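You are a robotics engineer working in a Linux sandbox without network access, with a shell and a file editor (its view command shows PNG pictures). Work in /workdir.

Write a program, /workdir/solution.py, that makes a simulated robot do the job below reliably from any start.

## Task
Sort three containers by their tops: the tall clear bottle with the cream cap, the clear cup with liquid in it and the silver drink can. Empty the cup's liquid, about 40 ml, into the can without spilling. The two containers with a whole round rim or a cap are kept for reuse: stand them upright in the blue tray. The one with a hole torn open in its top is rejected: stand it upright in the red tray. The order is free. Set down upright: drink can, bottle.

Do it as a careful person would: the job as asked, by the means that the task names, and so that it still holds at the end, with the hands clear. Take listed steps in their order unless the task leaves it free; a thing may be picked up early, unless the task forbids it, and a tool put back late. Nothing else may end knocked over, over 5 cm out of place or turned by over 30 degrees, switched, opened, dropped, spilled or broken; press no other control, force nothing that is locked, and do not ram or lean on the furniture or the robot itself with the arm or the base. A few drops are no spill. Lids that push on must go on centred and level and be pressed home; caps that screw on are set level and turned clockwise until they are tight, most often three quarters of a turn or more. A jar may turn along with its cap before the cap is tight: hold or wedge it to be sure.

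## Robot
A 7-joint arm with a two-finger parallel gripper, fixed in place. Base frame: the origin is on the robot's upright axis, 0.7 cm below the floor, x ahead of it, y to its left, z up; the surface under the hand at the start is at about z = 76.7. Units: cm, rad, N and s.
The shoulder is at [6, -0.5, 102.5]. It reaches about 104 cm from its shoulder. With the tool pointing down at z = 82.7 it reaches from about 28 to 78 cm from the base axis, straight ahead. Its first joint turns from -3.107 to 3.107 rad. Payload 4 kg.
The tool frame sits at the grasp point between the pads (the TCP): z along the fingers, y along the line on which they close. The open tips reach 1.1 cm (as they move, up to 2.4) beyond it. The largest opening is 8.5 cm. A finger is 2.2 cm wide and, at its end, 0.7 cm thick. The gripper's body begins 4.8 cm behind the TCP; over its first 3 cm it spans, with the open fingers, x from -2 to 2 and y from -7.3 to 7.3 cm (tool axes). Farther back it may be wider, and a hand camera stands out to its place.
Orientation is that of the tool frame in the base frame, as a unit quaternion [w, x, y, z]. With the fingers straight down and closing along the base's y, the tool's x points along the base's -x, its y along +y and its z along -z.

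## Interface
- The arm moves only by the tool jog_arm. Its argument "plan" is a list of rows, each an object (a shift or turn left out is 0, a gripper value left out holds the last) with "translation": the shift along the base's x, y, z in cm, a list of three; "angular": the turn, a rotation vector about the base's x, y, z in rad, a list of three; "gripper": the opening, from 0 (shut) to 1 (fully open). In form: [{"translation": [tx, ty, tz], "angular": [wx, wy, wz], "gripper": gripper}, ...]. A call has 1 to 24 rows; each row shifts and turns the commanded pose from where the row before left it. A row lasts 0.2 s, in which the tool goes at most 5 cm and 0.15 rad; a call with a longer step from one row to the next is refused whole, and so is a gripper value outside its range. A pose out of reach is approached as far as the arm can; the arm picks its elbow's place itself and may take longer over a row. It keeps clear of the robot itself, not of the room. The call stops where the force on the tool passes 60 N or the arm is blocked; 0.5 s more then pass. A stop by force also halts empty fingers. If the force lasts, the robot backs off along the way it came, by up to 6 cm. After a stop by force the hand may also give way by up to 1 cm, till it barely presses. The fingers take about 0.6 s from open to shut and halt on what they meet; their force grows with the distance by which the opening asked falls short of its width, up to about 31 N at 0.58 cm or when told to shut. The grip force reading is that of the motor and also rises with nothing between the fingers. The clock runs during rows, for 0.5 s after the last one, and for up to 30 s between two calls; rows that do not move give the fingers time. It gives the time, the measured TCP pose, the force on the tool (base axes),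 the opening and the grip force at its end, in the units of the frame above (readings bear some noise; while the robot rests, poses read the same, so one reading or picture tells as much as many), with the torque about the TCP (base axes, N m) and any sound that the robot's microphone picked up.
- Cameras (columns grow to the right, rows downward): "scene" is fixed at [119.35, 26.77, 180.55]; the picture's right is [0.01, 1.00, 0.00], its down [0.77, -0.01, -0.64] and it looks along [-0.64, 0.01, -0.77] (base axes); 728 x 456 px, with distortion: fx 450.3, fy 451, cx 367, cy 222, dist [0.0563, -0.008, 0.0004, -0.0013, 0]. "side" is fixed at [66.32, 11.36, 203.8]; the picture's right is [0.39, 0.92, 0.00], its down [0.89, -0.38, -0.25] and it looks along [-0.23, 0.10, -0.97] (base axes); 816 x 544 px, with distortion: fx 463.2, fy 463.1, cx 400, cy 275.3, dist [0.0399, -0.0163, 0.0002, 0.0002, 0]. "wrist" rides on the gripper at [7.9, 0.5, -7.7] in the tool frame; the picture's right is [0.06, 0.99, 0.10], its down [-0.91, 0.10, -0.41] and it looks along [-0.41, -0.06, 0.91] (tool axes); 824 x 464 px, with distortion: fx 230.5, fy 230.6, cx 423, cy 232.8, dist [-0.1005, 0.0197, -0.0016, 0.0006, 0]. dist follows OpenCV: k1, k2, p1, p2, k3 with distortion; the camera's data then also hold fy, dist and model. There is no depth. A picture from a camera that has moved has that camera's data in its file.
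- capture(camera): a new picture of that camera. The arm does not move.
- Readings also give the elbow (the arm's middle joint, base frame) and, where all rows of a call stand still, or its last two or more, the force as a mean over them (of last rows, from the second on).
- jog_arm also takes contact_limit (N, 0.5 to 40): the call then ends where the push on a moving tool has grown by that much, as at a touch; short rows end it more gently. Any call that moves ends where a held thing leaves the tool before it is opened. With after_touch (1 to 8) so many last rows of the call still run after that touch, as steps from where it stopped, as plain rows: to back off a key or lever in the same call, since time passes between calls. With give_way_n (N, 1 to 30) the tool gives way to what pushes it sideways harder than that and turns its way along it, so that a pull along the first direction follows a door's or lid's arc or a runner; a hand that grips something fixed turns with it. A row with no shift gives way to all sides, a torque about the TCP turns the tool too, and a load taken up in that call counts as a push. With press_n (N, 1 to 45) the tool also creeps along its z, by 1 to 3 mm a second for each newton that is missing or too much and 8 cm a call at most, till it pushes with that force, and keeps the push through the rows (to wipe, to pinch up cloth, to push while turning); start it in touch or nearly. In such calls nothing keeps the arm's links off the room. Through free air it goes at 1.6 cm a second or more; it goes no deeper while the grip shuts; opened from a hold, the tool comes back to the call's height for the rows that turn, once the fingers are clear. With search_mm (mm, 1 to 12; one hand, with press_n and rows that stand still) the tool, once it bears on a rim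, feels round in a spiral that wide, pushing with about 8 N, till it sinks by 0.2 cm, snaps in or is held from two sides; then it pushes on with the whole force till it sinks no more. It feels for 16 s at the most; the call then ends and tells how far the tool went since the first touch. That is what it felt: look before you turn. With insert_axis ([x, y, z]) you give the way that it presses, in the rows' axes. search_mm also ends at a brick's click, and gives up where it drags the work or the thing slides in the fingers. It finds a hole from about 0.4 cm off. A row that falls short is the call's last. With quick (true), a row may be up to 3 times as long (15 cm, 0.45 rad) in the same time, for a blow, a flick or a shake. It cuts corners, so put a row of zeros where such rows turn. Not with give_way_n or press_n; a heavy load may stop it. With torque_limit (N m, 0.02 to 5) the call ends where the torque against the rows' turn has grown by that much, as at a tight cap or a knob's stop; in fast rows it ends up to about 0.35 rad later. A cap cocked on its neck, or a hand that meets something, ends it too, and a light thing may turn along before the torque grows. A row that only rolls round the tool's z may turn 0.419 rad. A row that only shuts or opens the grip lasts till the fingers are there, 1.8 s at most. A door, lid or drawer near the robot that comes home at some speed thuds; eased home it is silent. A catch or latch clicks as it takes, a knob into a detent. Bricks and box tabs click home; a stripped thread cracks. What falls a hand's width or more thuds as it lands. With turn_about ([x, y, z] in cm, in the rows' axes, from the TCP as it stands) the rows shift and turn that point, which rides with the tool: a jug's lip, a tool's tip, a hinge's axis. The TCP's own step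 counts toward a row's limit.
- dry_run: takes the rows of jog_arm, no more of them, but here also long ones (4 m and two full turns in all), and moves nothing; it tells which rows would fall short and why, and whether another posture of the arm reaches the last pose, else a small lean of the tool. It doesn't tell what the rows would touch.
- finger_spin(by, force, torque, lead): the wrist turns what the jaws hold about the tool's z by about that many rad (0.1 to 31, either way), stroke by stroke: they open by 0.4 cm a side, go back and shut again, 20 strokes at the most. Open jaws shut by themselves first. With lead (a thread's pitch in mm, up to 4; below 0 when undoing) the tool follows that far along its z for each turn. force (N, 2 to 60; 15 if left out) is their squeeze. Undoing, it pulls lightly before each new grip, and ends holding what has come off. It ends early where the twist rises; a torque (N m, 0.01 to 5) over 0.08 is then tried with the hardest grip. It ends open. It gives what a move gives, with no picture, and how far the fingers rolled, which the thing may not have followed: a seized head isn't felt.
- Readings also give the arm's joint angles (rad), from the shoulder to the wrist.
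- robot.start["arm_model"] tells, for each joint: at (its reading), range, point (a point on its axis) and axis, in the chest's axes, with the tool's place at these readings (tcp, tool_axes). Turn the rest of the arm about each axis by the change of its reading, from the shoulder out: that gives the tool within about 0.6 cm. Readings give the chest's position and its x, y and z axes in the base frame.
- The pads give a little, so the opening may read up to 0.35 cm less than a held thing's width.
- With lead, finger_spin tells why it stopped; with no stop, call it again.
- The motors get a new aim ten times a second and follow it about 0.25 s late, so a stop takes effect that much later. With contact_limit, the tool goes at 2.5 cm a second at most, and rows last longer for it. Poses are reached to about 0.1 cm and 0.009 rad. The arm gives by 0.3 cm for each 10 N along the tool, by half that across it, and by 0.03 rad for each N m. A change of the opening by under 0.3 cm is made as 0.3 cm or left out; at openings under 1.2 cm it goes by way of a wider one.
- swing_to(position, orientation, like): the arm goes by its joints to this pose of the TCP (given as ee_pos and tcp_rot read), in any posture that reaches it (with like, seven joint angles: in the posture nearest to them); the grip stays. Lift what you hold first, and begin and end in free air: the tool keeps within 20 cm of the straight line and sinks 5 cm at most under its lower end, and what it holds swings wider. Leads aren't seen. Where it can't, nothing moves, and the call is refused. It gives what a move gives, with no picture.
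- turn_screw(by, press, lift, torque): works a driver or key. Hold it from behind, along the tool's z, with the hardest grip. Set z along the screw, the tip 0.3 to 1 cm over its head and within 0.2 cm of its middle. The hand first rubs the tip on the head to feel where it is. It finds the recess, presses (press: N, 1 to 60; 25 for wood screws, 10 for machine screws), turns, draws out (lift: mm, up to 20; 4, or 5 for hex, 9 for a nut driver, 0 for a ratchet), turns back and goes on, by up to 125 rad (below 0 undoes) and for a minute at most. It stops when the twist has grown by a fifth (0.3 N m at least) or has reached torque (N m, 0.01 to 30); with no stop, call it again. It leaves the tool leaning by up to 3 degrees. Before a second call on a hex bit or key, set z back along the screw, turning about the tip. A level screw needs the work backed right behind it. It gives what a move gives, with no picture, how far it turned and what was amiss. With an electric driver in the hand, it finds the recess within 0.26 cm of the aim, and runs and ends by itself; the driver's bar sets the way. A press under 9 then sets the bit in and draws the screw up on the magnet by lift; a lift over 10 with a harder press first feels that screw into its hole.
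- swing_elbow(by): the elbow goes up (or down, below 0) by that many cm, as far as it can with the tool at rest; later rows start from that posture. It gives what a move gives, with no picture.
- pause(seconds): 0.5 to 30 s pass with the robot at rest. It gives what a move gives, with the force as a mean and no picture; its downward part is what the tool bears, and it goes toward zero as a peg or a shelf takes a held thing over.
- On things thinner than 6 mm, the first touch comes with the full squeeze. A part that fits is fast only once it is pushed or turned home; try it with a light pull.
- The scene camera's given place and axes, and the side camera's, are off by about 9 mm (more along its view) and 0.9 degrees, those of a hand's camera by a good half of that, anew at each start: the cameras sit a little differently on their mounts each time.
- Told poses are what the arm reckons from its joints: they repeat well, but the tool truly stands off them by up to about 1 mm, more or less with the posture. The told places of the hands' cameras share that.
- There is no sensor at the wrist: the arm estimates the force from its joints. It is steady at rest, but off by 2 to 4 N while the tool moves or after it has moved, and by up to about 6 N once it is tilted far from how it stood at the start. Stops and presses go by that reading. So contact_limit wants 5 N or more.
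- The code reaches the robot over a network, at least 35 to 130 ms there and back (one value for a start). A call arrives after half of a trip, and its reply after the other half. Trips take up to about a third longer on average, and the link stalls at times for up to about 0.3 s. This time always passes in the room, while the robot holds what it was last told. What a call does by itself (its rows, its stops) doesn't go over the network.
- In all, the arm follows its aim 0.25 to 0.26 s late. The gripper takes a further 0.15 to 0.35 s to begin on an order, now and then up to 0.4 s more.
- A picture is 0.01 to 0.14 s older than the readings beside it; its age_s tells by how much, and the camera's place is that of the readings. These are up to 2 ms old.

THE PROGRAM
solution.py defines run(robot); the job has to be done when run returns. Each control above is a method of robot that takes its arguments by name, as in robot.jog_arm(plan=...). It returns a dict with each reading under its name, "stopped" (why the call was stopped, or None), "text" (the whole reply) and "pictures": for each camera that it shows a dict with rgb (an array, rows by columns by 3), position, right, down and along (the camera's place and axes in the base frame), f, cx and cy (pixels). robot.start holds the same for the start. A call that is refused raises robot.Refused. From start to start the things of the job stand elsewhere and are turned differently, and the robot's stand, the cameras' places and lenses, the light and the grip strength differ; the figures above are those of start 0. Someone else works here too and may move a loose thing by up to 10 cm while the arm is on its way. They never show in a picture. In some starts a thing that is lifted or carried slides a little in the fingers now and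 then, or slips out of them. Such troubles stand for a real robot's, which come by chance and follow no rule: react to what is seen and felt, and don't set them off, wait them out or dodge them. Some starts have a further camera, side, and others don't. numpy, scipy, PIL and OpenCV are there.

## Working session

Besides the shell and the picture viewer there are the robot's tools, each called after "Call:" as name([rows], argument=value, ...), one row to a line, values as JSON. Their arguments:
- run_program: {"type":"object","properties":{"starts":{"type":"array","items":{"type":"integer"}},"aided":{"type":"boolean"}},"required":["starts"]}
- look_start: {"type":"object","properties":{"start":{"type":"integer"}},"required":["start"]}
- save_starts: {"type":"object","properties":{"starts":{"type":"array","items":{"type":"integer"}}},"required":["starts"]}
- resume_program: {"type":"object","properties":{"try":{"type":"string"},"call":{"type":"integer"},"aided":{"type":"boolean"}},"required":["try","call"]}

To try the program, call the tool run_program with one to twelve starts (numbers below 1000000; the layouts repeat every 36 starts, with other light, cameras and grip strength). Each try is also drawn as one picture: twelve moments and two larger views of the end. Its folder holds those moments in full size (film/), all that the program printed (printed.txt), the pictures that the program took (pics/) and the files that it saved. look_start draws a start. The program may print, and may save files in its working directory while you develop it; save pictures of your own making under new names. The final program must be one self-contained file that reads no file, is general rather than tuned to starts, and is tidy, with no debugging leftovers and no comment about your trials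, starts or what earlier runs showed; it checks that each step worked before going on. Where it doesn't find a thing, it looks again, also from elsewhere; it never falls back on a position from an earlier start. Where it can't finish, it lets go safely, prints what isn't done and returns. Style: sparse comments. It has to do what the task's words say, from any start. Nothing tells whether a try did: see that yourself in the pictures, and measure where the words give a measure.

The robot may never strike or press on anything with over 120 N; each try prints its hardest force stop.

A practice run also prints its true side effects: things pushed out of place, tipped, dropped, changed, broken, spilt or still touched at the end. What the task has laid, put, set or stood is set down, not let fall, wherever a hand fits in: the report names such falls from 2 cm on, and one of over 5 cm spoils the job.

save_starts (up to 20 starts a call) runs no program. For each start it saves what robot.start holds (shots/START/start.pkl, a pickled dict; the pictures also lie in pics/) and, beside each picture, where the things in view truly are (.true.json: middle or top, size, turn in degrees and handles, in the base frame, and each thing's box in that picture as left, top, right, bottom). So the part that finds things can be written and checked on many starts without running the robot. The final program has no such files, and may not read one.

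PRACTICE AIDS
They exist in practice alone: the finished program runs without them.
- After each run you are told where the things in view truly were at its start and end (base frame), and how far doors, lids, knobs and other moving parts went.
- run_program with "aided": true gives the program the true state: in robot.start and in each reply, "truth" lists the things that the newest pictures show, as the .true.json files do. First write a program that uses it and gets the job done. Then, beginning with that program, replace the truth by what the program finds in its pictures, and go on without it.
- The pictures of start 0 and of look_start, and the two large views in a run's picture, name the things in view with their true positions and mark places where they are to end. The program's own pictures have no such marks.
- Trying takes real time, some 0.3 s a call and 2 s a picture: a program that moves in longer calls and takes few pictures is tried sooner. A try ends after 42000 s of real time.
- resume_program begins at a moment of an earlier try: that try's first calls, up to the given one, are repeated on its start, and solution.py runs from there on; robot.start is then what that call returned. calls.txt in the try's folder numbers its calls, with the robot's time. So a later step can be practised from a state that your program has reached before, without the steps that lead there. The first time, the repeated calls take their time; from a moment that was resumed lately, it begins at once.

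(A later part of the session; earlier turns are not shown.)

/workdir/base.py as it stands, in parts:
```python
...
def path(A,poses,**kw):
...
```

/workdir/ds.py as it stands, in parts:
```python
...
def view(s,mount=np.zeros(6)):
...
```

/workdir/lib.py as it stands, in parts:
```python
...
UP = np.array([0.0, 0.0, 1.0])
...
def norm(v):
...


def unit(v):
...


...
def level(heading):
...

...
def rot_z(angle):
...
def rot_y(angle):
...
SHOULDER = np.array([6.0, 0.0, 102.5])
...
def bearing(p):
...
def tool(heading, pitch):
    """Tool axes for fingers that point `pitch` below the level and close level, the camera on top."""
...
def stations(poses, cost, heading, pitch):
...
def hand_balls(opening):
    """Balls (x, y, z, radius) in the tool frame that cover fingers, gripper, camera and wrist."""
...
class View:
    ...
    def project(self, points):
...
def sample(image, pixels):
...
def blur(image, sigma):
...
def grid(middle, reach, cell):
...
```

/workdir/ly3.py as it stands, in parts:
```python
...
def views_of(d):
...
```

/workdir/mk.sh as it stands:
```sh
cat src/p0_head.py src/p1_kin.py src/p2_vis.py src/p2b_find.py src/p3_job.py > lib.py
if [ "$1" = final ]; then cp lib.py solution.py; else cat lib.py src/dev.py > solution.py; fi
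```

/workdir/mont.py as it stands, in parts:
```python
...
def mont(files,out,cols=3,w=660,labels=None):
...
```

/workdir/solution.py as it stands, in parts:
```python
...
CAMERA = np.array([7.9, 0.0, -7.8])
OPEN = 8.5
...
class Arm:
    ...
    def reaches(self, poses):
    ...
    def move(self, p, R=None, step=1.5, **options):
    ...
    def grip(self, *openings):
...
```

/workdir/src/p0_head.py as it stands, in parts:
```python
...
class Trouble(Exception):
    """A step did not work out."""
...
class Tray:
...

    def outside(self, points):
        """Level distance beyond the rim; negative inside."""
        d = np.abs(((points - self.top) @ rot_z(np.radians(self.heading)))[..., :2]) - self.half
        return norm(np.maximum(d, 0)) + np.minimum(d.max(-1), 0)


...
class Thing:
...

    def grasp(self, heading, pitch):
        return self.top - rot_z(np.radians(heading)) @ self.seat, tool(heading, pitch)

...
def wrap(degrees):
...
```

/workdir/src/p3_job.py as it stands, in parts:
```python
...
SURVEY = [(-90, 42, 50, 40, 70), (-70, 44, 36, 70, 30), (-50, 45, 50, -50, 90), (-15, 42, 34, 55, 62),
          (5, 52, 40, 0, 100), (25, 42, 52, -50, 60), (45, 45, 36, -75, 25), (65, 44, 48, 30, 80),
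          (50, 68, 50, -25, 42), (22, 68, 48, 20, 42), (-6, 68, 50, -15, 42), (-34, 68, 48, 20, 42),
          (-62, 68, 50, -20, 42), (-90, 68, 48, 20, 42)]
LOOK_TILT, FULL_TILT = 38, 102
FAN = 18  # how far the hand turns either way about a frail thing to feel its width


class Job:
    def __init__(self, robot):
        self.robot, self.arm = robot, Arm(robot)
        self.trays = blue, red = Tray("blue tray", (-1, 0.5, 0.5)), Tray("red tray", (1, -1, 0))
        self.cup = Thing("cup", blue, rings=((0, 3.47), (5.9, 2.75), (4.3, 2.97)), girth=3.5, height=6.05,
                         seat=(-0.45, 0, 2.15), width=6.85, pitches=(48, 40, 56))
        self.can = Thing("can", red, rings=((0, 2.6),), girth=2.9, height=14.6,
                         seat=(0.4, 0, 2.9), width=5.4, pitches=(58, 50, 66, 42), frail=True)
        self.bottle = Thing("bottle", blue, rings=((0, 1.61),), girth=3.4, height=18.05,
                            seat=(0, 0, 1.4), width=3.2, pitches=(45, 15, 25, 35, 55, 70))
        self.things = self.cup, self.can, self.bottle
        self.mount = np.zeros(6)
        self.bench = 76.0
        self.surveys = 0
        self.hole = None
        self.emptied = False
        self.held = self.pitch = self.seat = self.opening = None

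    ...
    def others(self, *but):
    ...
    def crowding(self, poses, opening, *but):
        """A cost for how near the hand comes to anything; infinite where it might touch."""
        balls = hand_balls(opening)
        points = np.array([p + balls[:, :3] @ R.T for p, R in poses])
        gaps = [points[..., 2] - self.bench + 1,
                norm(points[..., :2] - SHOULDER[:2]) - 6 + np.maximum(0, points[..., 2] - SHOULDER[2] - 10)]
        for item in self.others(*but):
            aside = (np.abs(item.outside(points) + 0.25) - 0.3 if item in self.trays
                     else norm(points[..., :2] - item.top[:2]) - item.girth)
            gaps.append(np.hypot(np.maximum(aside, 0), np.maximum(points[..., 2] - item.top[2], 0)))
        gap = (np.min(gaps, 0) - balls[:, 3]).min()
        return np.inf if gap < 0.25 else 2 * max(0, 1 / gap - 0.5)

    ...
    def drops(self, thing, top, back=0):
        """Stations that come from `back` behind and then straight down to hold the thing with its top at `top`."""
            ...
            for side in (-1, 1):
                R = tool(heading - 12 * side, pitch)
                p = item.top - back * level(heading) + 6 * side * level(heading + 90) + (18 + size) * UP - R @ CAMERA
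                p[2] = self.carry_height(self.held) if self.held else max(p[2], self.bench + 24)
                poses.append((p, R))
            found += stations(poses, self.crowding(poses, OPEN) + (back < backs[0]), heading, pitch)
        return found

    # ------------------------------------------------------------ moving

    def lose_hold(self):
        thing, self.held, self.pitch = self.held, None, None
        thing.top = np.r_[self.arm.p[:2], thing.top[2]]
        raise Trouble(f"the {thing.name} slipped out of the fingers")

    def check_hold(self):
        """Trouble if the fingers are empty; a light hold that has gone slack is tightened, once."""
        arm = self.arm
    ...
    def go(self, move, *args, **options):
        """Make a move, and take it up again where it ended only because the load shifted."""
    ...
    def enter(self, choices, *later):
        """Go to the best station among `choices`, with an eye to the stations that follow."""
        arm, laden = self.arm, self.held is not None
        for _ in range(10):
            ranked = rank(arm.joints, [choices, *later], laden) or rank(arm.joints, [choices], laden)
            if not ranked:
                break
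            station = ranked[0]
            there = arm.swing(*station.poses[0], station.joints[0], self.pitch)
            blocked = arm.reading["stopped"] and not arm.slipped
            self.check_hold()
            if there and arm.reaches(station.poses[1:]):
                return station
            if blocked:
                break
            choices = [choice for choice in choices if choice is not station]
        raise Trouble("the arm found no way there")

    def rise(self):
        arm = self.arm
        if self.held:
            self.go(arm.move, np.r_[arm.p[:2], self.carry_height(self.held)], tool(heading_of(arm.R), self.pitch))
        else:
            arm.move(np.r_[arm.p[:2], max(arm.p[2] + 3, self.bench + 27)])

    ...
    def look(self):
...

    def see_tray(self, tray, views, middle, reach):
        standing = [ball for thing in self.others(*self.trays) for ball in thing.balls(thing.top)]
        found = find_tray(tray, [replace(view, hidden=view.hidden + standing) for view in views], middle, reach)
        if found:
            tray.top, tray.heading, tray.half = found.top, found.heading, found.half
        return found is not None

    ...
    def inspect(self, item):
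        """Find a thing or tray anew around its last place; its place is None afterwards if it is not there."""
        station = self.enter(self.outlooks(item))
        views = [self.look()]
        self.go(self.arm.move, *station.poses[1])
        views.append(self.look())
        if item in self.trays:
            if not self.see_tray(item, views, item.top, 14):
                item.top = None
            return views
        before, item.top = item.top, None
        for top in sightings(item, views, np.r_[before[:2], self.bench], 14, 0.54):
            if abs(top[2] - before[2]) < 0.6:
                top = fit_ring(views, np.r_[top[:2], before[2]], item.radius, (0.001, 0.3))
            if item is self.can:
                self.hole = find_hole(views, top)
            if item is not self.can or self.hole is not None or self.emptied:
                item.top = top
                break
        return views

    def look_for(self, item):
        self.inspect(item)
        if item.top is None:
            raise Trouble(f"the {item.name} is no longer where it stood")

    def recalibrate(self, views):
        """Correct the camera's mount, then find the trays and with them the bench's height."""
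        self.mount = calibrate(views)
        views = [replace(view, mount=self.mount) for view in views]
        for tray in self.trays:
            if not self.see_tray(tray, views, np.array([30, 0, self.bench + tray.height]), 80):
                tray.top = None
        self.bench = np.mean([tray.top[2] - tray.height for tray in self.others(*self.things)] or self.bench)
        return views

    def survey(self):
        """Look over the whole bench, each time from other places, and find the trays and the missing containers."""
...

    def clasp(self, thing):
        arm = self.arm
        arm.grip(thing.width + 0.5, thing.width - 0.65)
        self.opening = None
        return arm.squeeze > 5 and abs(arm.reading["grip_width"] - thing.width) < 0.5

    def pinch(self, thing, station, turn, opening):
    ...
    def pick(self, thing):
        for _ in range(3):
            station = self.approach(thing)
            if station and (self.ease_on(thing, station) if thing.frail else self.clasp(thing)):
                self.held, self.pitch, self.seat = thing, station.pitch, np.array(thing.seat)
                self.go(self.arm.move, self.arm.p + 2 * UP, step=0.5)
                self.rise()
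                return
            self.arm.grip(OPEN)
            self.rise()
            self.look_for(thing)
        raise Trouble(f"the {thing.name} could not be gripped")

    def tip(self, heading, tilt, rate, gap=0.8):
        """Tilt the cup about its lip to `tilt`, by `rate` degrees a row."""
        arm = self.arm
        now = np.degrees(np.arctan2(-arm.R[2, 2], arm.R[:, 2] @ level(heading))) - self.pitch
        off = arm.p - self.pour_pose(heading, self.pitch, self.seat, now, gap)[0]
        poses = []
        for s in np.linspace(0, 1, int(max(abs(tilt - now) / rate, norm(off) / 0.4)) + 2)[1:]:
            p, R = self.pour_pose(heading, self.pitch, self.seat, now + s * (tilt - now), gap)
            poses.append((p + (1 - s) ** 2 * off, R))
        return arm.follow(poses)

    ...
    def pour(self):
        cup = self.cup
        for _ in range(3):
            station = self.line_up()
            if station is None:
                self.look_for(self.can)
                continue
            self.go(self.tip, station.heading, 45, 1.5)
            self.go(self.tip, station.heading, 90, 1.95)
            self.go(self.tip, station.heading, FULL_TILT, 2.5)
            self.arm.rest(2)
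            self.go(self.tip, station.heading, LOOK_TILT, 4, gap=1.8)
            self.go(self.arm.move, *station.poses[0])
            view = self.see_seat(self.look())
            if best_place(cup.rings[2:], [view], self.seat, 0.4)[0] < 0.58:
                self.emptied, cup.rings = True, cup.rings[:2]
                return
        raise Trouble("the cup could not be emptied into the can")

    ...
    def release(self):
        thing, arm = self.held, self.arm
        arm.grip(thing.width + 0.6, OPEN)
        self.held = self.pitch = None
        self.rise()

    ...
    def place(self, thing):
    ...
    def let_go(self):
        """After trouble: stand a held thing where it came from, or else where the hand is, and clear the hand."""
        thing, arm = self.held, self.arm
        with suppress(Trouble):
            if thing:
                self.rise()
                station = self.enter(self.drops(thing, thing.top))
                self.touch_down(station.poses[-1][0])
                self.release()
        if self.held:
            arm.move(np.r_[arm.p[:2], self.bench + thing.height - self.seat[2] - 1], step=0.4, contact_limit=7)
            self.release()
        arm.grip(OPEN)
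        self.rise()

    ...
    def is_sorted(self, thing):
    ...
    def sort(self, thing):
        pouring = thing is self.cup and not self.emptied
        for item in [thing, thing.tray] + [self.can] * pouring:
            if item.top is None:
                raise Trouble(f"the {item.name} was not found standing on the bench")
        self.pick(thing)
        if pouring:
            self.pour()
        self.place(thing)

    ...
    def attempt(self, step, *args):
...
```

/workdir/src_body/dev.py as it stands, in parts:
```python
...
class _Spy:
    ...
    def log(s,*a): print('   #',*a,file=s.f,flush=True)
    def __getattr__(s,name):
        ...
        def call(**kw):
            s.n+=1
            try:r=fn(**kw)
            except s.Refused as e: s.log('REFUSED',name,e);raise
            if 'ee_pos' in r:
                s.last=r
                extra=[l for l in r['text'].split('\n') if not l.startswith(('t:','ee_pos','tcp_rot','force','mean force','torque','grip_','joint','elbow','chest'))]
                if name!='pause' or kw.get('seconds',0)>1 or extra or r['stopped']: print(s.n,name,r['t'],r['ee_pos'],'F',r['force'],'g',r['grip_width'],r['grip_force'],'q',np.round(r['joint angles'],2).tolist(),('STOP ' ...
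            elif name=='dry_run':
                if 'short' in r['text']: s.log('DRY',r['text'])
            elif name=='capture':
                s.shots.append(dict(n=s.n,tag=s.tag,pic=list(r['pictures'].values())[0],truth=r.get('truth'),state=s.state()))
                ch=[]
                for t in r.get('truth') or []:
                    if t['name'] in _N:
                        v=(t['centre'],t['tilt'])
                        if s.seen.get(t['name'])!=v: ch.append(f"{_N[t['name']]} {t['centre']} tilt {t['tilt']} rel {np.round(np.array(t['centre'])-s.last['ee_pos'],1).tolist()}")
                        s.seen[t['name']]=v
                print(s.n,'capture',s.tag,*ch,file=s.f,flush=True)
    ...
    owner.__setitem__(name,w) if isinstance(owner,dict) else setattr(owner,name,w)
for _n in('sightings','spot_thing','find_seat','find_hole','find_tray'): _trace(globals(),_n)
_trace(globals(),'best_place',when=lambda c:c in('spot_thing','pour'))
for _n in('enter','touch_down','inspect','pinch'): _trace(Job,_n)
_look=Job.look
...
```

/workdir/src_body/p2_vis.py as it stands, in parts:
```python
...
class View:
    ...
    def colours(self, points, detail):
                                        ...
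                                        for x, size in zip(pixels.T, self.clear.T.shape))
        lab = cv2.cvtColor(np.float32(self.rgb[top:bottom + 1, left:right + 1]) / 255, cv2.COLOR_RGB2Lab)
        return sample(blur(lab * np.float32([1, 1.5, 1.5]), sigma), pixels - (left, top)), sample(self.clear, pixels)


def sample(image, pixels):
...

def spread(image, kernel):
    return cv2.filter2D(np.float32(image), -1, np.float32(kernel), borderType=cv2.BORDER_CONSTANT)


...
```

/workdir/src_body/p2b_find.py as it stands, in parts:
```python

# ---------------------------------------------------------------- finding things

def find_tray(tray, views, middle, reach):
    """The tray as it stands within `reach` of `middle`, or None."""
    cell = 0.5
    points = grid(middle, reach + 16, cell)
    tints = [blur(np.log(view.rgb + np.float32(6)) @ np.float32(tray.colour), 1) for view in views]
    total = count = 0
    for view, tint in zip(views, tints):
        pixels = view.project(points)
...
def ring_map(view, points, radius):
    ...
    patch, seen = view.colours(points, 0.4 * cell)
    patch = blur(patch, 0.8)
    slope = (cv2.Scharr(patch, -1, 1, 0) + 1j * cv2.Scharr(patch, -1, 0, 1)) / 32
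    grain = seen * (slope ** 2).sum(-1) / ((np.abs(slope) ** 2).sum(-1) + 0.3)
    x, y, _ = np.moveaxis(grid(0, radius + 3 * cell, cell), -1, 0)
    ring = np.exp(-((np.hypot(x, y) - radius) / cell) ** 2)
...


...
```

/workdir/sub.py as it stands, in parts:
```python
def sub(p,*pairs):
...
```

View /workdir/tmp_b.png

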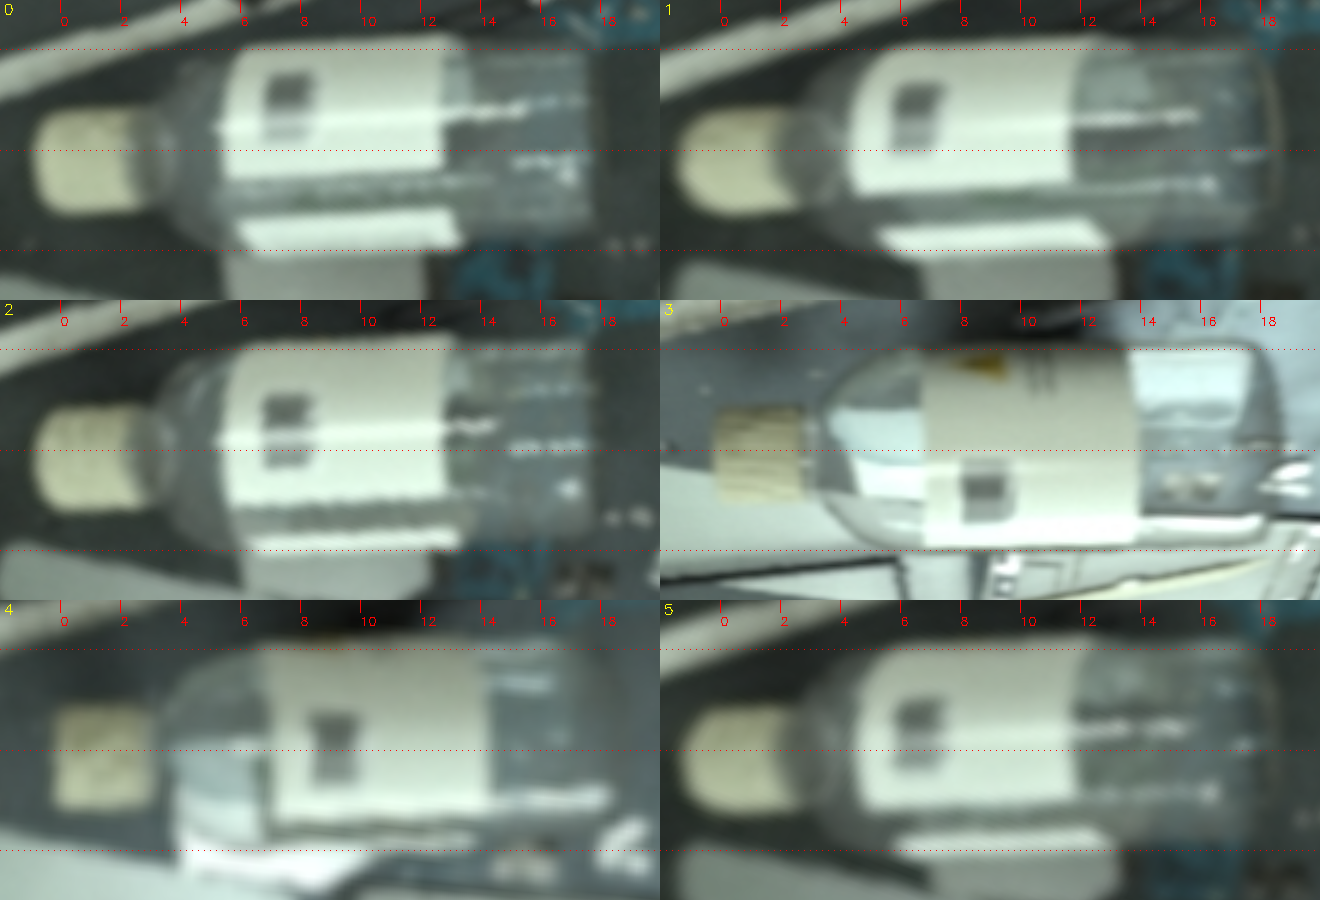

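```bash
cd /workdir && cat > fal.py <<'E'
from lib import *
# Edges of the bottle (depth, radius, angle from the side that faces the eye): along it, then round it.
BOTTLE_SIDES = [(depth, 1.61 if depth < 3 else 3.37, angle)
                for depth in (0.5, 1.5, 2.5, 7.5, 9.5, 11.5, 13.5, 16) for angle in (-87, 87)]
BOTTLE_RIMS = [(depth, 1.61 if depth < 3 else 3.37, angle) for depth in (0, 2.95, 6.85, 14) for angle in (-45, -15, 15, 45)]


def grain_of(lab, gain=1):
    slope = gain * (cv2.Scharr(lab, -1, 1, 0) + 1j * cv2.Scharr(lab, -1, 0, 1)) / 32
    return (slope ** 2).sum(-1) / ((np.abs(slope) ** 2).sum(-1) + 0.3)

GAIN=0.5
def outline_likeness(view, guesses, detail):
    """How well edges follow the outline of a lying bottle, for each guess of its middle, heading and slope."""
    sigma = max(0.8, detail * view.f / np.median(norm(guesses[:, :3] - view.p)))
    lab = cv2.cvtColor(np.float32(view.rgb) / 255, cv2.COLOR_RGB2Lab) * np.float32([1, 1.5, 1.5])
    grain = view.clear * grain_of(blur(lab, sigma), GAIN*sigma)
    depth, radius, angle = np.array(BOTTLE_SIDES + BOTTLE_RIMS).T[..., None]
    angle = np.radians(angle)
    found = []
    for part in np.array_split(guesses[:, None], len(guesses) // 4000 + 1):
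        axis = unit(level(part[..., 3]) + part[..., 4:] * UP)
        to_eye = view.p - part[..., :3] - 9 * axis
        side = unit(np.cross(axis, to_eye))
        spoke = np.cos(angle) * np.cross(side, axis) + np.sin(angle) * side
        spoke = np.where((depth == 0) & ((to_eye * axis).sum(-1, keepdims=True) > 0), -spoke, spoke)
        points = part[..., :3] + (9 - depth) * axis + radius * spoke
        pixels = view.project(points)
        run = unit(view.project(points + 0.1 * np.where(np.abs(angle) > 1.5, axis, np.cross(axis, spoke))) - pixels) @ [1, 1j]
        edge = sample(np.float32(grain.real), pixels) - 1j * sample(np.float32(grain.imag), pixels)
        found.append(np.c_[-(edge * run ** 2).real.mean(1), sample(view.clear, pixels).mean(1)])
    return np.vstack(found).T


def find_fallen(views, middle, reach, dbg=None):
    places = grid(middle, reach, 1).reshape(-1, 3)
    guesses = np.array([(*place, heading, 0) for place in places[norm(places - middle) < reach] for heading in range(0, 360, 9)])
    nudges = np.array(list(product((-1, 0, 1), repeat=5))) * [1, 1, 1.5, 7, 0.12]
    for detail, kept in ((0.5, 150), (0.3, 60), (0.2, 20), (0.12, 10), (0.07, 5), (0, 1)):
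        total, seen = sum(outline_likeness(view, guesses, detail) for view in views)
        score = total / (seen + 0.3)
        order=np.argsort(-score)
        if dbg is not None:
            ok=norm(guesses[order,:2]-dbg[:2])<2.5
            print('  ',detail,'rank',ok.argmax(),'true %.2f false %.2f'%(score[order][ok].max(initial=0),score[order][~ok].max(initial=0)))
        best = guesses[order[:kept]]
        guesses = (best[:, None] + detail * nudges).reshape(-1, 5)
    return score.max(), best[0]
E
cat > ly4.py <<'E'
from ly3 import *
import fal
for d,c,b,m in(('runs/047_start711807',(83.9,33.3,79.7),75.1,(84.7,23)),('runs/036_start738496',(83.1,12.3,79.9),76.1,(86,23))):
    V=views_of(d);c=np.array(c);m=np.r_[m,b+4.2]
    ns=[n for n in V if n>400][:30];ns=sorted(ns,key=lambda n:norm(V[n].p-m))[:5]
    print([(n,int(norm(V[n].p-m))) for n in ns])
    for g in(1,0.3):
        fal.GAIN=g;t=time.time();print(g,fal.find_fallen([V[n] for n in ns],m,25,c),time.time()-t)
E
python3 ly4.py
```

```text
[(499, 47), (455, 47), (408, 48), (485, 50), (404, 52)]
   0.5 rank 0 true 0.50 false 0.29
   0.3 rank 0 true 0.61 false 0.35
   0.2 rank 0 true 0.62 false 0.00
   0.12 rank 0 true 0.61 false 0.00
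   0.07 rank 0 true 0.62 false 0.00
   0 rank 0 true 0.63 false 0.00
1 (np.float64(0.6331741401462574), array([83.78, 34.08, 79.74, 92.66, -0.06])) 4.405431747436523
   0.5 rank 0 true 0.47 false 0.26
   0.3 rank 0 true 0.55 false 0.30
   0.2 rank 0 true 0.54 false 0.00
   0.12 rank 0 true 0.53 false 0.00
   0.07 rank 0 true 0.53 false 0.00
   0 rank 0 true 0.54 false 0.00
0.3 (np.float64(0.5358413493718001), array([83.78, 34.13, 79.74, 93.05, -0.05])) 4.370824337005615
[(513, 47), (404, 47), (428, 49), (469, 50), (424, 52)]
   0.5 rank 4 true 0.29 false 0.33
   0.3 rank 1 true 0.39 false 0.39
   0.2 rank 0 true 0.46 false 0.38
   0.12 rank 0 true 0.47 false 0.00
   0.07 rank 0 true 0.47 false 0.00
   0 rank 0 true 0.48 false 0.00
1 (np.float64(0.477951943906396), array([ 83.9 ,  11.57,  78.8 , 295.95,  -0.02])) 3.902045965194702
   0.5 rank 12 true 0.24 false 0.29
   0.3 rank 0 true 0.33 false 0.33
   0.2 rank 0 true 0.36 false 0.30
   0.12 rank 0 true 0.35 false 0.00
   0.07 rank 0 true 0.36 false 0.00
   0 rank 0 true 0.36 false 0.00
0.3 (np.float64(0.36330082670126823), array([ 83.87,  11.62,  78.81, 295.6 ,  -0.01])) 3.8667728900909424
```

```bash
cd /workdir && cat >> ly3.py <<'E'
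def rect(v,g,k=24):
    a=unit(level(g[3])+g[4]*UP);c=g[:3];m=unit(v.p-c-a*((v.p-c)@a));s=np.cross(a,m)
    d,r=np.meshgrid(np.arange(-3,21,1/k),np.arange(-5,5,1/k))
    im=sample(v.rgb,v.project(c+(9-d)[...,None]*a+r[...,None]*s))[...,::-1].copy()
    for d0,d1,rr in((0,2.95,1.61),(6.85,14,3.37)): cv2.rectangle(im,(int((d0+3)*k),int((5-rr)*k)),(int((d1+3)*k),int((5+rr)*k)),(0,0,255))
    return im
E
python3 - <<'E'
from ly3 import *
V=views_of('runs/036_start738496');g=np.array([83.9,11.57,78.8,295.95,-0.02])
ns=sorted([n for n in V if n>360],key=lambda n:norm(V[n].p-g[:3]))[:9]
mont([rect(V[n],g) for n in ns],'tmp_b.png',3,440,ns)
E
```

```text
(no output)
```

View /workdir/tmp_b.png

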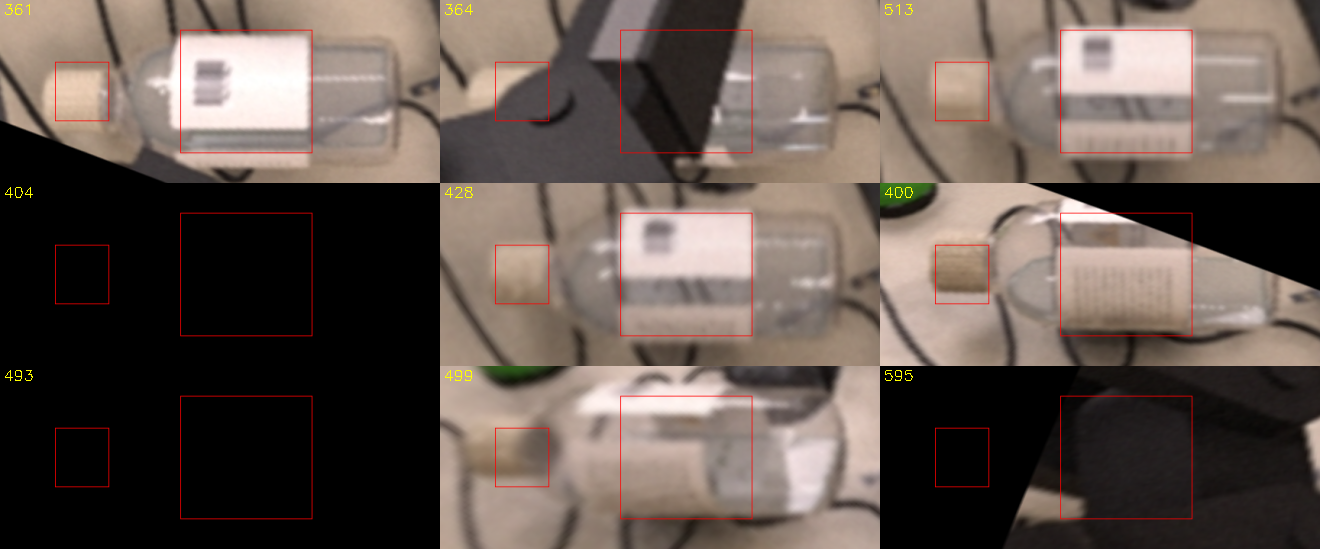

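```bash
cd /workdir && cat > ly1.py <<'E'
from ds import *
bench=76
for r0 in(78,82,87):
  print('r0',r0)
  for fall in range(0,141,10):
    c=level(fall);top=np.r_[(SHOULDER+r0*level(0))[:2],bench+4.55]+20.5*c
    L=rot_z(np.radians(fall))@rot_y(np.pi/2);out=[]
    for depth,op,a,pitches in((1.3,4.8,0.7,(35,25,15,5,-5,-15)),(11,8.3,0.5,range(-15,-66,-10)),(15,8.3,0.5,range(-15,-66,-10))):
      B=hand_balls(op);best=None
      for pitch,lean in product(pitches,range(0,-66,-5)):
        T=L@rot_z(np.radians(lean));R=L@tool(lean,pitch);p=top-T@[a,0,depth]
        cl=((p+B[:,:3]@R.T)[:,2]-B[:,3]).min()-(bench+1.2)
        if cl<0.1: continue
        n=p-6*T[:,0];h=np.r_[n[:2],bench+34]-10*level(bearing(n))
        S=stations([(x,R) for x in(h,(h+n)/2,n,p)],0,lean,pitch)
        if S and min(s.cost for s in S)<3: best='p%d l%d c%.1f cl%.1f'%(pitch,lean,min(s.cost for s in S),cl);break
      out.append('d%s %s'%(depth,best))
    print('  ',fall,*out,sep=' | ')
E
python3 ly1.py
```

```text
r0 78
   | 0 | d1.3 None | d11 p-35 l0 c0.6 cl2.2 | d15 p-25 l0 c1.2 cl2.2
   | 10 | d1.3 None | d11 p-35 l0 c0.7 cl2.2 | d15 p-25 l0 c1.2 cl2.2
   | 20 | d1.3 None | d11 p-25 l-20 c1.6 cl0.7 | d15 p-15 l-25 c2.1 cl0.4
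   | 30 | d1.3 None | d11 p-25 l-15 c1.2 cl1.1 | d15 p-15 l-15 c2.3 cl1.1
   | 40 | d1.3 None | d11 p-15 l-25 c1.4 cl0.4 | d15 p-15 l-15 c1.2 cl1.1
   | 50 | d1.3 p-15 l-45 c1.7 cl0.3 | d11 p-15 l-20 c1.3 cl0.8 | d15 p-15 l-15 c0.8 cl1.1
   | 60 | d1.3 p-5 l-45 c1.2 cl0.4 | d11 p-15 l-15 c2.0 cl1.1 | d15 p-15 l-10 c2.2 cl1.5
   | 70 | d1.3 p15 l-55 c2.1 cl0.1 | d11 p-15 l-15 c1.2 cl1.1 | d15 p-15 l-10 c2.2 cl1.5
   | 80 | d1.3 p25 l-50 c1.2 cl0.2 | d11 p-15 l-15 c0.8 cl1.1 | d15 p-15 l-15 c0.5 cl1.1
   | 90 | d1.3 p35 l-40 c1.2 cl0.4 | d11 p-15 l-15 c0.6 cl1.1 | d15 p-15 l-15 c0.7 cl1.1
   | 100 | d1.3 p35 l-20 c1.4 cl1.1 | d11 p-15 l-15 c0.6 cl1.1 | d15 p-15 l-15 c0.9 cl1.1
   | 110 | d1.3 p35 l-5 c1.5 cl1.8 | d11 p-15 l-15 c0.6 cl1.1 | d15 p-15 l-15 c1.5 cl1.1
   | 120 | d1.3 p35 l0 c0.3 cl2.0 | d11 p-15 l-15 c0.8 cl1.1 | d15 p-15 l-20 c0.8 cl0.8
   | 130 | d1.3 p35 l0 c0.2 cl2.0 | d11 p-15 l-15 c1.4 cl1.1 | d15 p-15 l-20 c2.0 cl0.8
   | 140 | d1.3 p35 l0 c0.2 cl2.0 | d11 p-15 l-15 c2.5 cl1.1 | d15 p-15 l-30 c1.2 cl0.1
r0 82
   | 0 | d1.3 None | d11 p-45 l0 c0.5 cl2.2 | d15 p-35 l0 c0.6 cl2.2
   | 10 | d1.3 None | d11 p-45 l0 c0.6 cl2.2 | d15 p-35 l0 c0.7 cl2.2
   | 20 | d1.3 None | d11 p-35 l-15 c1.7 cl1.1 | d15 p-25 l-20 c1.6 cl0.7
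   | 30 | d1.3 None | d11 p-35 l-10 c2.4 cl1.4 | d15 p-25 l-15 c1.5 cl1.1
   | 40 | d1.3 None | d11 p-25 l-25 c1.5 cl0.4 | d15 p-15 l-25 c2.1 cl0.4
   | 50 | d1.3 None | d11 p-15 l-30 c1.8 cl0.1 | d15 p-15 l-25 c0.9 cl0.4
   | 60 | d1.3 p-15 l-45 c1.4 cl0.3 | d11 p-15 l-25 c1.8 cl0.4 | d15 p-15 l-20 c1.6 cl0.8
   | 70 | d1.3 p5 l-55 c1.3 cl0.2 | d11 p-15 l-25 c0.8 cl0.4 | d15 p-15 l-20 c1.3 cl0.8
   | 80 | d1.3 p15 l-45 c1.8 cl0.3 | d11 p-15 l-20 c1.9 cl0.8 | d15 p-15 l-20 c1.2 cl0.8
   | 90 | d1.3 p35 l-50 c2.1 cl0.2 | d11 p-15 l-20 c1.4 cl0.8 | d15 p-15 l-20 c1.5 cl0.8
   | 100 | d1.3 p35 l-30 c1.1 cl0.8 | d11 p-15 l-20 c1.3 cl0.8 | d15 p-15 l-20 c2.2 cl0.8
   | 110 | d1.3 p35 l-15 c0.8 cl1.3 | d11 p-15 l-20 c1.6 cl0.8 | d15 p-15 l-25 c1.0 cl0.4
   | 120 | d1.3 p35 l0 c1.4 cl2.0 | d11 p-15 l-20 c2.3 cl0.8 | d15 p-15 l-30 c0.8 cl0.1
   | 130 | d1.3 p35 l0 c0.2 cl2.0 | d11 p-15 l-25 c1.3 cl0.4 | d15 None
   | 140 | d1.3 p35 l0 c0.2 cl2.0 | d11 p-15 l-30 c1.5 cl0.1 | d15 None
r0 87
   | 0 | d1.3 None | d11 p-55 l0 c1.2 cl2.3 | d15 p-45 l0 c0.8 cl2.2
   | 10 | d1.3 None | d11 p-55 l0 c1.2 cl2.3 | d15 p-45 l0 c1.0 cl2.2
   | 20 | d1.3 None | d11 p-45 l-25 c1.9 cl0.4 | d15 p-35 l-20 c2.2 cl0.7
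   | 30 | d1.3 None | d11 p-45 l-20 c2.0 cl0.7 | d15 p-35 l-20 c1.6 cl0.7
   | 40 | d1.3 None | d11 p-45 l-20 c2.3 cl0.7 | d15 p-35 l-20 c1.5 cl0.7
   | 50 | d1.3 None | d11 p-45 l-25 c1.4 cl0.4 | d15 p-35 l-20 c2.0 cl0.7
   | 60 | d1.3 None | d11 None | d15 p-35 l-25 c1.2 cl0.4
   | 70 | d1.3 p-5 l-55 c2.5 cl0.2 | d11 None | d15 p-15 l-30 c1.6 cl0.1
   | 80 | d1.3 p5 l-50 c1.5 cl0.3 | d11 p-15 l-30 c2.1 cl0.1 | d15 p-15 l-30 c1.3 cl0.1
   | 90 | d1.3 p25 l-50 c2.4 cl0.2 | d11 p-15 l-30 c1.5 cl0.1 | d15 p-15 l-30 c1.5 cl0.1
   | 100 | d1.3 p35 l-40 c2.0 cl0.4 | d11 p-15 l-30 c1.4 cl0.1 | d15 None
   | 110 | d1.3 p35 l-25 c0.9 cl0.9 | d11 p-15 l-30 c2.0 cl0.1 | d15 None
   | 120 | d1.3 p35 l-10 c1.0 cl1.5 | d11 None | d15 None
   | 130 | d1.3 p35 l0 c0.5 cl2.0 | d11 None | d15 None
   | 140 | d1.3 p35 l0 c0.2 cl2.0 | d11 None | d15 None
```

```bash
cd /workdir && python3 - <<'E'
from sub import sub
sub('src/p2_vis.py',
("""        lab = cv2.cvtColor(np.float32(self.rgb[top:bottom + 1, left:right + 1]) / 255, cv2.COLOR_RGB2Lab)
        return sample(blur(lab * np.float32([1, 1.5, 1.5]), sigma), pixels - (left, top)), sample(self.clear, pixels)

""","""        patch = blur(lab(self.rgb[top:bottom + 1, left:right + 1]), sigma)
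        return sample(patch, pixels - (left, top)), sample(self.clear, pixels)


def lab(rgb):
    return cv2.cvtColor(np.float32(rgb) / 255, cv2.COLOR_RGB2Lab) * np.float32([1, 1.5, 1.5])

"""),
("""def spread(image""",'''def grain_of(image):
    """Edges as complex numbers, of size up to 1 and at twice the angle of their normals."""
    slope = (cv2.Scharr(image, -1, 1, 0) + 1j * cv2.Scharr(image, -1, 0, 1)) / 32
    return (slope ** 2).sum(-1) / ((np.abs(slope) ** 2).sum(-1) + 0.3)


def spread(image'''))
sub('src/p2b_find.py',
("""    patch = blur(patch, 0.8)
    slope = (cv2.Scharr(patch, -1, 1, 0) + 1j * cv2.Scharr(patch, -1, 0, 1)) / 32
    grain = seen * (slope ** 2).sum(-1) / ((np.abs(slope) ** 2).sum(-1) + 0.3)
""","""    grain = seen * grain_of(blur(patch, 0.8))
"""),
("""finding things

""","""finding things

# Edges of the bottle's cap, label and body: depth, radius and angle from the side that faces the eye.
BOTTLE_SIDES = [*product((0.5, 1.5, 2.5), [1.61], (-1.52, 1.52)),
                *product((7.5, 9.5, 11.5, 13.5, 16), [3.37], (-1.48, 1.48))]
BOTTLE_RIMS = [*product((0, 2.95), [1.61], (-0.8, -0.3, 0.3, 0.8)), *product((6.85, 14), [3.37], (-1, -0.4, 0.4, 1))]


"""))
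open('src/p2b_find.py','a').write('''

def outline_likeness(view, guesses, detail):
    """For guesses at a lying bottle (middle, heading, slope): how well edges follow it, and how much is in sight."""
    sigma = max(0.8, detail * view.f / np.median(norm(guesses[:, :3] - view.p)))
    grain = view.clear * grain_of(sigma * blur(lab(view.rgb), sigma))
    layers = np.float32(np.dstack([grain.real, grain.imag, view.clear]))
    depth, radius, angle = np.transpose(BOTTLE_SIDES + BOTTLE_RIMS)[..., None]
    found = []
    for part in np.array_split(guesses[:, None], len(guesses) // 4000 + 1):
        axis = unit(level(part[..., 3]) + part[..., 4:] * UP)
        top = part[..., :3] + 9 * axis
        side = unit(np.cross(axis, view.p - top))
        spoke = np.cos(angle) * np.cross(side, axis) + np.sin(angle) * side
        spoke *= np.where((depth == 0) & (((view.p - top) * axis).sum(-1, keepdims=True) > 0), -1, 1)
        points = top - depth * axis + radius * spoke
        pixels = view.project(points)
        run = unit(view.project(points + 0.1 * np.where(abs(angle) > 1.4, axis, np.cross(axis, spoke))) - pixels)
        real, imaginary, seen = np.moveaxis(sample(layers, pixels), -1, 0)
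        found.append([-((real - 1j * imaginary) * (run @ [1, 1j]) ** 2).real.mean(1), seen.mean(1)])
    return np.hstack(found)


def find_fallen(views, middle, reach):
    """The best match for a lying bottle within `reach` of `middle`: its quality, middle, heading and slope."""
    guesses = np.array([(*place, heading, 0) for place in grid(middle, reach, 1).reshape(-1, 3)
                        if norm(place - middle) < reach for heading in range(0, 360, 9)])
    nudges = np.array(list(product((-1, 0, 1), repeat=5))) * [1, 1, 1.5, 7, 0.12]
    for detail, kept in (0.5, 150), (0.3, 60), (0.2, 20), (0.12, 10), (0.07, 5), (0, 1):
        total, seen = sum((outline_likeness(view, guesses, detail) for view in views), np.zeros((2, len(guesses))))
        score = total / (seen + 0.3)
        best = guesses[np.argsort(-score)[:kept]]
        guesses = (best[:, None] + detail * nudges).reshape(-1, 5)
    return score.max(), best[0, :3], *best[0, 3:]
''')
sub('src/p3_job.py',
("""        self.hole = None
        self.emptied""","""        self.hole = self.clearing = self.lost = None
        self.emptied"""),
("""    # ------------------------------------------------------------ moving
""",'''    def side_grips(self, middle, heading, slope, grips):
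        """Stations that come down on the lying bottle; a grip is a heading and pitch as if it stood."""
        bottle, found = self.bottle, []
        lie = rot_z(np.radians(heading)) @ rot_y(np.arctan2(1, slope))
        for lean, pitch in grips:
            turned, R = lie @ rot_z(np.radians(lean)), lie @ tool(lean, pitch)
            low = middle + turned @ (bottle.height / 2 * UP - (CAP_SEAT if pitch > 0 else BODY_SEAT))
            near = low - 6 * turned[:, 0]
            inward = 0.6 * max(0, norm((near - SHOULDER)[:2]) - 68) * level(bearing(near))
            way = np.r_[near[:2], self.bench + 34] - inward, near + 8 * UP, near, low
            poses = [(p, R) for p in way]
            cost = self.crowding(poses, OPEN, bottle) + 3 * (1 + R[2, 2]) + (lean / 45) ** 2 + 2 * (pitch < 0)
            found += stations(poses, cost, lean, pitch)
        return found

    def beds(self, station):
        """Stations that lay the bottle, gripped as at `station`, where the cup and the can stood."""
        if self.clearing is None:
            return []
        ends = self.clearing
        middle, found = np.r_[np.mean(ends, 0)[:2], self.bench + self.bottle.girth - 0.8], []
        for turn in (-20, 0, 20, 160, 180, 200):
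            heading = bearing(SHOULDER + ends[1] - ends[0]) + turn
            points = middle + np.linspace(-8, 8, 5)[:, None] * level(heading)
            if all(item.outside(points).min() > self.bottle.girth + 1 for item in self.others()):
                found += self.side_grips(middle, heading, 0, [(station.heading, station.pitch)])
        return found

    # ------------------------------------------------------------ moving
'''),
("""            aside = (np.abs(item.outside(points) + 0.25) - 0.3 if item in self.trays
                     else norm(points[..., :2] - item.top[:2]) - item.girth)
""","""            aside = np.abs(item.outside(points) + 0.25) - 0.3 if item in self.trays else item.outside(points)
"""),
("""to feel its width
""","""to feel its width
CAP_SEAT, BODY_SEAT = (0.7, 0, 1.3), (0.5, 0, 13.5)  # the two holds on a lying bottle
"""),
("arm, laden = self.arm, self.held is not None","arm, laden = self.arm, self.pitch is not None"),
("""        if self.held:
            self.go(arm.move, np.r_[arm.p[:2], self.carry""","""        if self.pitch:
            self.go(arm.move, np.r_[arm.p[:2], self.carry"""),
("""    def see_tray(self""",'''    def look_from(self, places):
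        """Views from those of the camera's places, each with the hand's heading and pitch, that the arm reaches."""
        views = []
        for eye, heading, pitch in places:
            R = tool(heading, pitch)
            with suppress(Trouble):
                self.enter(stations([(eye - R @ CAMERA, R)], 0, heading, pitch))
                views.append(self.look())
        return views

    def see_tray(self'''),
("""    def look_for(self, item):
""","""    def look_for(self, item):
        if item is self.bottle:
            self.lost = item.top
"""),
("""    def recalibrate(self""",'''    def see_fallen(self):
        """The middle, heading and slope of the bottle where it lies on its side."""
        middle = self.lost
        for reach in (35, 6):
            middle = np.r_[middle[:2], self.bench + 4]
            views = self.look_from((middle - 20 * level(heading) + 30 * UP, heading, 42)
                                   for heading in bearing(middle) + np.arange(-125, 126, 25))
            quality, middle, heading, slope = find_fallen(views, middle, reach)
        if quality < 0.45:
            raise Trouble("the bottle was not found, standing or lying")
        self.lost = middle
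        return middle, heading, slope

    def recalibrate(self'''),
("""        views = [self.look()]
        for way, out, height, turn, pitch in SURVEY:
            heading = way + twist + turn
            R = tool(heading, pitch)
            p = np.r_[(SHOULDER + out * level(way + twist))[:2], self.bench + height] - R @ CAMERA
            with suppress(Trouble):
                self.enter(stations([(p, R)], 0, heading, pitch))
                views.append(self.look())
        views = self.recalibrate(views)
""","""        places = [(np.r_[(SHOULDER + out * level(way + twist))[:2], self.bench + height], way + twist + turn, pitch)
                  for way, out, height, turn, pitch in SURVEY]
        views = self.recalibrate([self.look()] + self.look_from(places))
"""),
("""    def clasp(self, thing):
        arm = self.arm
        arm.grip(thing.width + 0.5, thing.width - 0.65)
        self.opening = None
        return arm.squeeze > 5 and abs(arm.reading["grip_width"] - thing.width) < 0.5
""","""    def clasp(self, width):
        arm = self.arm
        arm.grip(width + 0.5, width - 0.65)
        self.opening = None
        return arm.squeeze > 5 and abs(arm.reading["grip_width"] - width) < 0.5
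"""),
("self.clasp(thing))","self.clasp(thing.width))"),
("""    def tip(self""",'''    def stoop(self, station):
        """Feel the way down through a station; whether the hand came near its end."""
        all(self.arm.move(*pose, step=0.5, contact_limit=7) for pose in station.poses[1:])
        return norm(self.arm.p - station.poses[-1][0]) < 1

    def climb(self, station):
        for p, R in station.poses[-2::-1]:
            if p[2] > self.arm.p[2]:
                self.go(self.arm.move, p, R, step=1)

    def pick_fallen(self):
        """Take the fallen bottle by its cap and turn it upright; if the cap is out of reach, fetch it nearer first."""
        arm, bottle = self.arm, self.bottle
        places = [place for place in self.places(bottle) if place.pitch < 40]
        grips = [*product(range(-50, 51, 10), {place.pitch for place in places}),
                 *product(range(-30, 31, 5), range(-55, -14, 10))]
        for _ in range(4):
            station = self.enter(self.side_grips(*self.see_fallen(), grips))
            width = bottle.width if station.pitch > 0 else 2 * bottle.girth - 0.1
            arm.grip(width + 1.6)
            if self.stoop(station) and self.clasp(width):
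                self.held, self.seat = bottle, np.array(CAP_SEAT)
                bottle.top = self.lost + (bottle.height - bottle.girth) * UP
                self.climb(station)
                if station.pitch > 0:
                    self.pitch = self.enter([place for place in places if place.pitch == station.pitch]).pitch
                    return
                station = self.enter(self.beds(station) or [station])
                self.stoop(station)
                self.held, bottle.top, self.lost = None, None, arm.p
            else:
                grips = [grip for grip in grips if norm(np.subtract(grip, (station.heading, station.pitch))) > 25]
            arm.grip(width + 0.6, width + 1.6)
            self.climb(station)
            arm.grip(OPEN)
        raise Trouble("the fallen bottle could not be gripped")

    def tip(self'''),
("""        thing, arm = self.held, self.arm
        arm.grip(thing.width + 0.6, OPEN)
""","""        self.arm.grip(min(self.arm.reading["grip_width"] + 0.7, OPEN), OPEN)
"""),
("""            if thing:
                self.rise()""","""            if self.pitch:
                self.rise()"""),
("""            arm.move(np.r_[arm.p[:2], self.bench + thing.height - self.seat[2] - 1], step=0.4, contact_limit=7)
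""","""            below = thing.height - self.seat[2] if self.pitch else thing.girth
            arm.move(np.r_[arm.p[:2], self.bench + below - 1], step=0.4, contact_limit=7)
"""),
("""        for item in [thing, thing.tray] + [self.can] * pouring:
            if item.top is None:
                raise Trouble(f"the {item.name} was not found standing on the bench")
        self.pick(thing)
""","""        fallen = thing is self.bottle and thing.top is None and self.lost is not None
        for item in [thing] * (not fallen) + [thing.tray] + [self.can] * pouring:
            if item.top is None:
                raise Trouble(f"the {item.name} was not found standing on the bench")
        if fallen:
            self.pick_fallen()
        else:
            self.pick(thing)
"""))
sub('src/p0_head.py',("""    def grasp(self""","""    def outside(self, points):
        return norm((points - self.top)[..., :2]) - self.girth

    def grasp(self"""))
sub('src/dev.py',("'find_hole','find_tray')","'find_hole','find_tray','find_fallen')"),("'inspect','pinch')","'inspect','pinch','stoop','clasp')"),
("tilt {t['tilt']} rel","tilt {t['tilt']} yaw {t['yaw']} rel"))
E
cat > src/exp8.py <<'E'


def _job_run(job):
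    arm,b=job.arm,job.bottle
    job.survey();home=b.top.copy();job.clearing=job.cup.top,job.can.top;job.emptied=True;job.can.frail=False
    job.can.width=5.75
    for th in(job.cup,job.can): job.attempt(job.sort,th)
    rng=np.random.default_rng(int(home[0]*1e4))
    base=rng.uniform(0,360)
    for k in range(3):
        fall=wrap(base+120*k)
        SPY.log('TIP',round(fall))
        job.pick(b);st=job.enter(job.drops(b,home));p,R=st.poses[-1]
        d=level(bearing(home)+fall);T=Rotation.from_rotvec(np.radians(24)*np.cross(UP,d)).as_matrix()
        arm.move(p+5*UP);arm.move(p+2.5*UP+4*d,T@R);arm.grip(OPEN);job.held=job.pitch=None;b.top=home.copy();job.rise()
        job.attempt(job.look_for,b)
        for _ in range(3):
            if not job.is_sorted(b): job.attempt(job.sort,b)
        print('fall',round(fall),'sorted',job.is_sorted(b))
        if not job.is_sorted(b): break
Job.run=_job_run
E
python3 - <<'E'
import sys;sys.path.insert(0,'/workdir')
from sub import sub
sub('/workdir/src/p3_job.py',("""cup.rings = True, cup.rings[:2]
""","""cup.rings = True, cup.rings[:2]
                self.clearing = cup.top, self.can.top
"""))
E
sh mk.sh && cat src/exp8.py >> solution.py && python3 - <<'E'
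from ly3 import *
V=views_of('runs/047_start711807');t=time.time()
print(find_fallen([V[n] for n in(499,455,408,485,404)],np.array([84.7,23,79.1]),35),time.time()-t)
print(find_fallen([],np.array([84.7,23,79.1]),6))
E
```

```text
(np.float64(0.594353897774941), array([83.9 , 34.2 , 79.44]), np.float64(93.5), np.float64(-0.05159999999999999)) 6.136133193969727
(np.float64(0.0), array([80.51, 16.81, 77.31]), np.float64(-8.33), np.float64(-0.14279999999999998))
```

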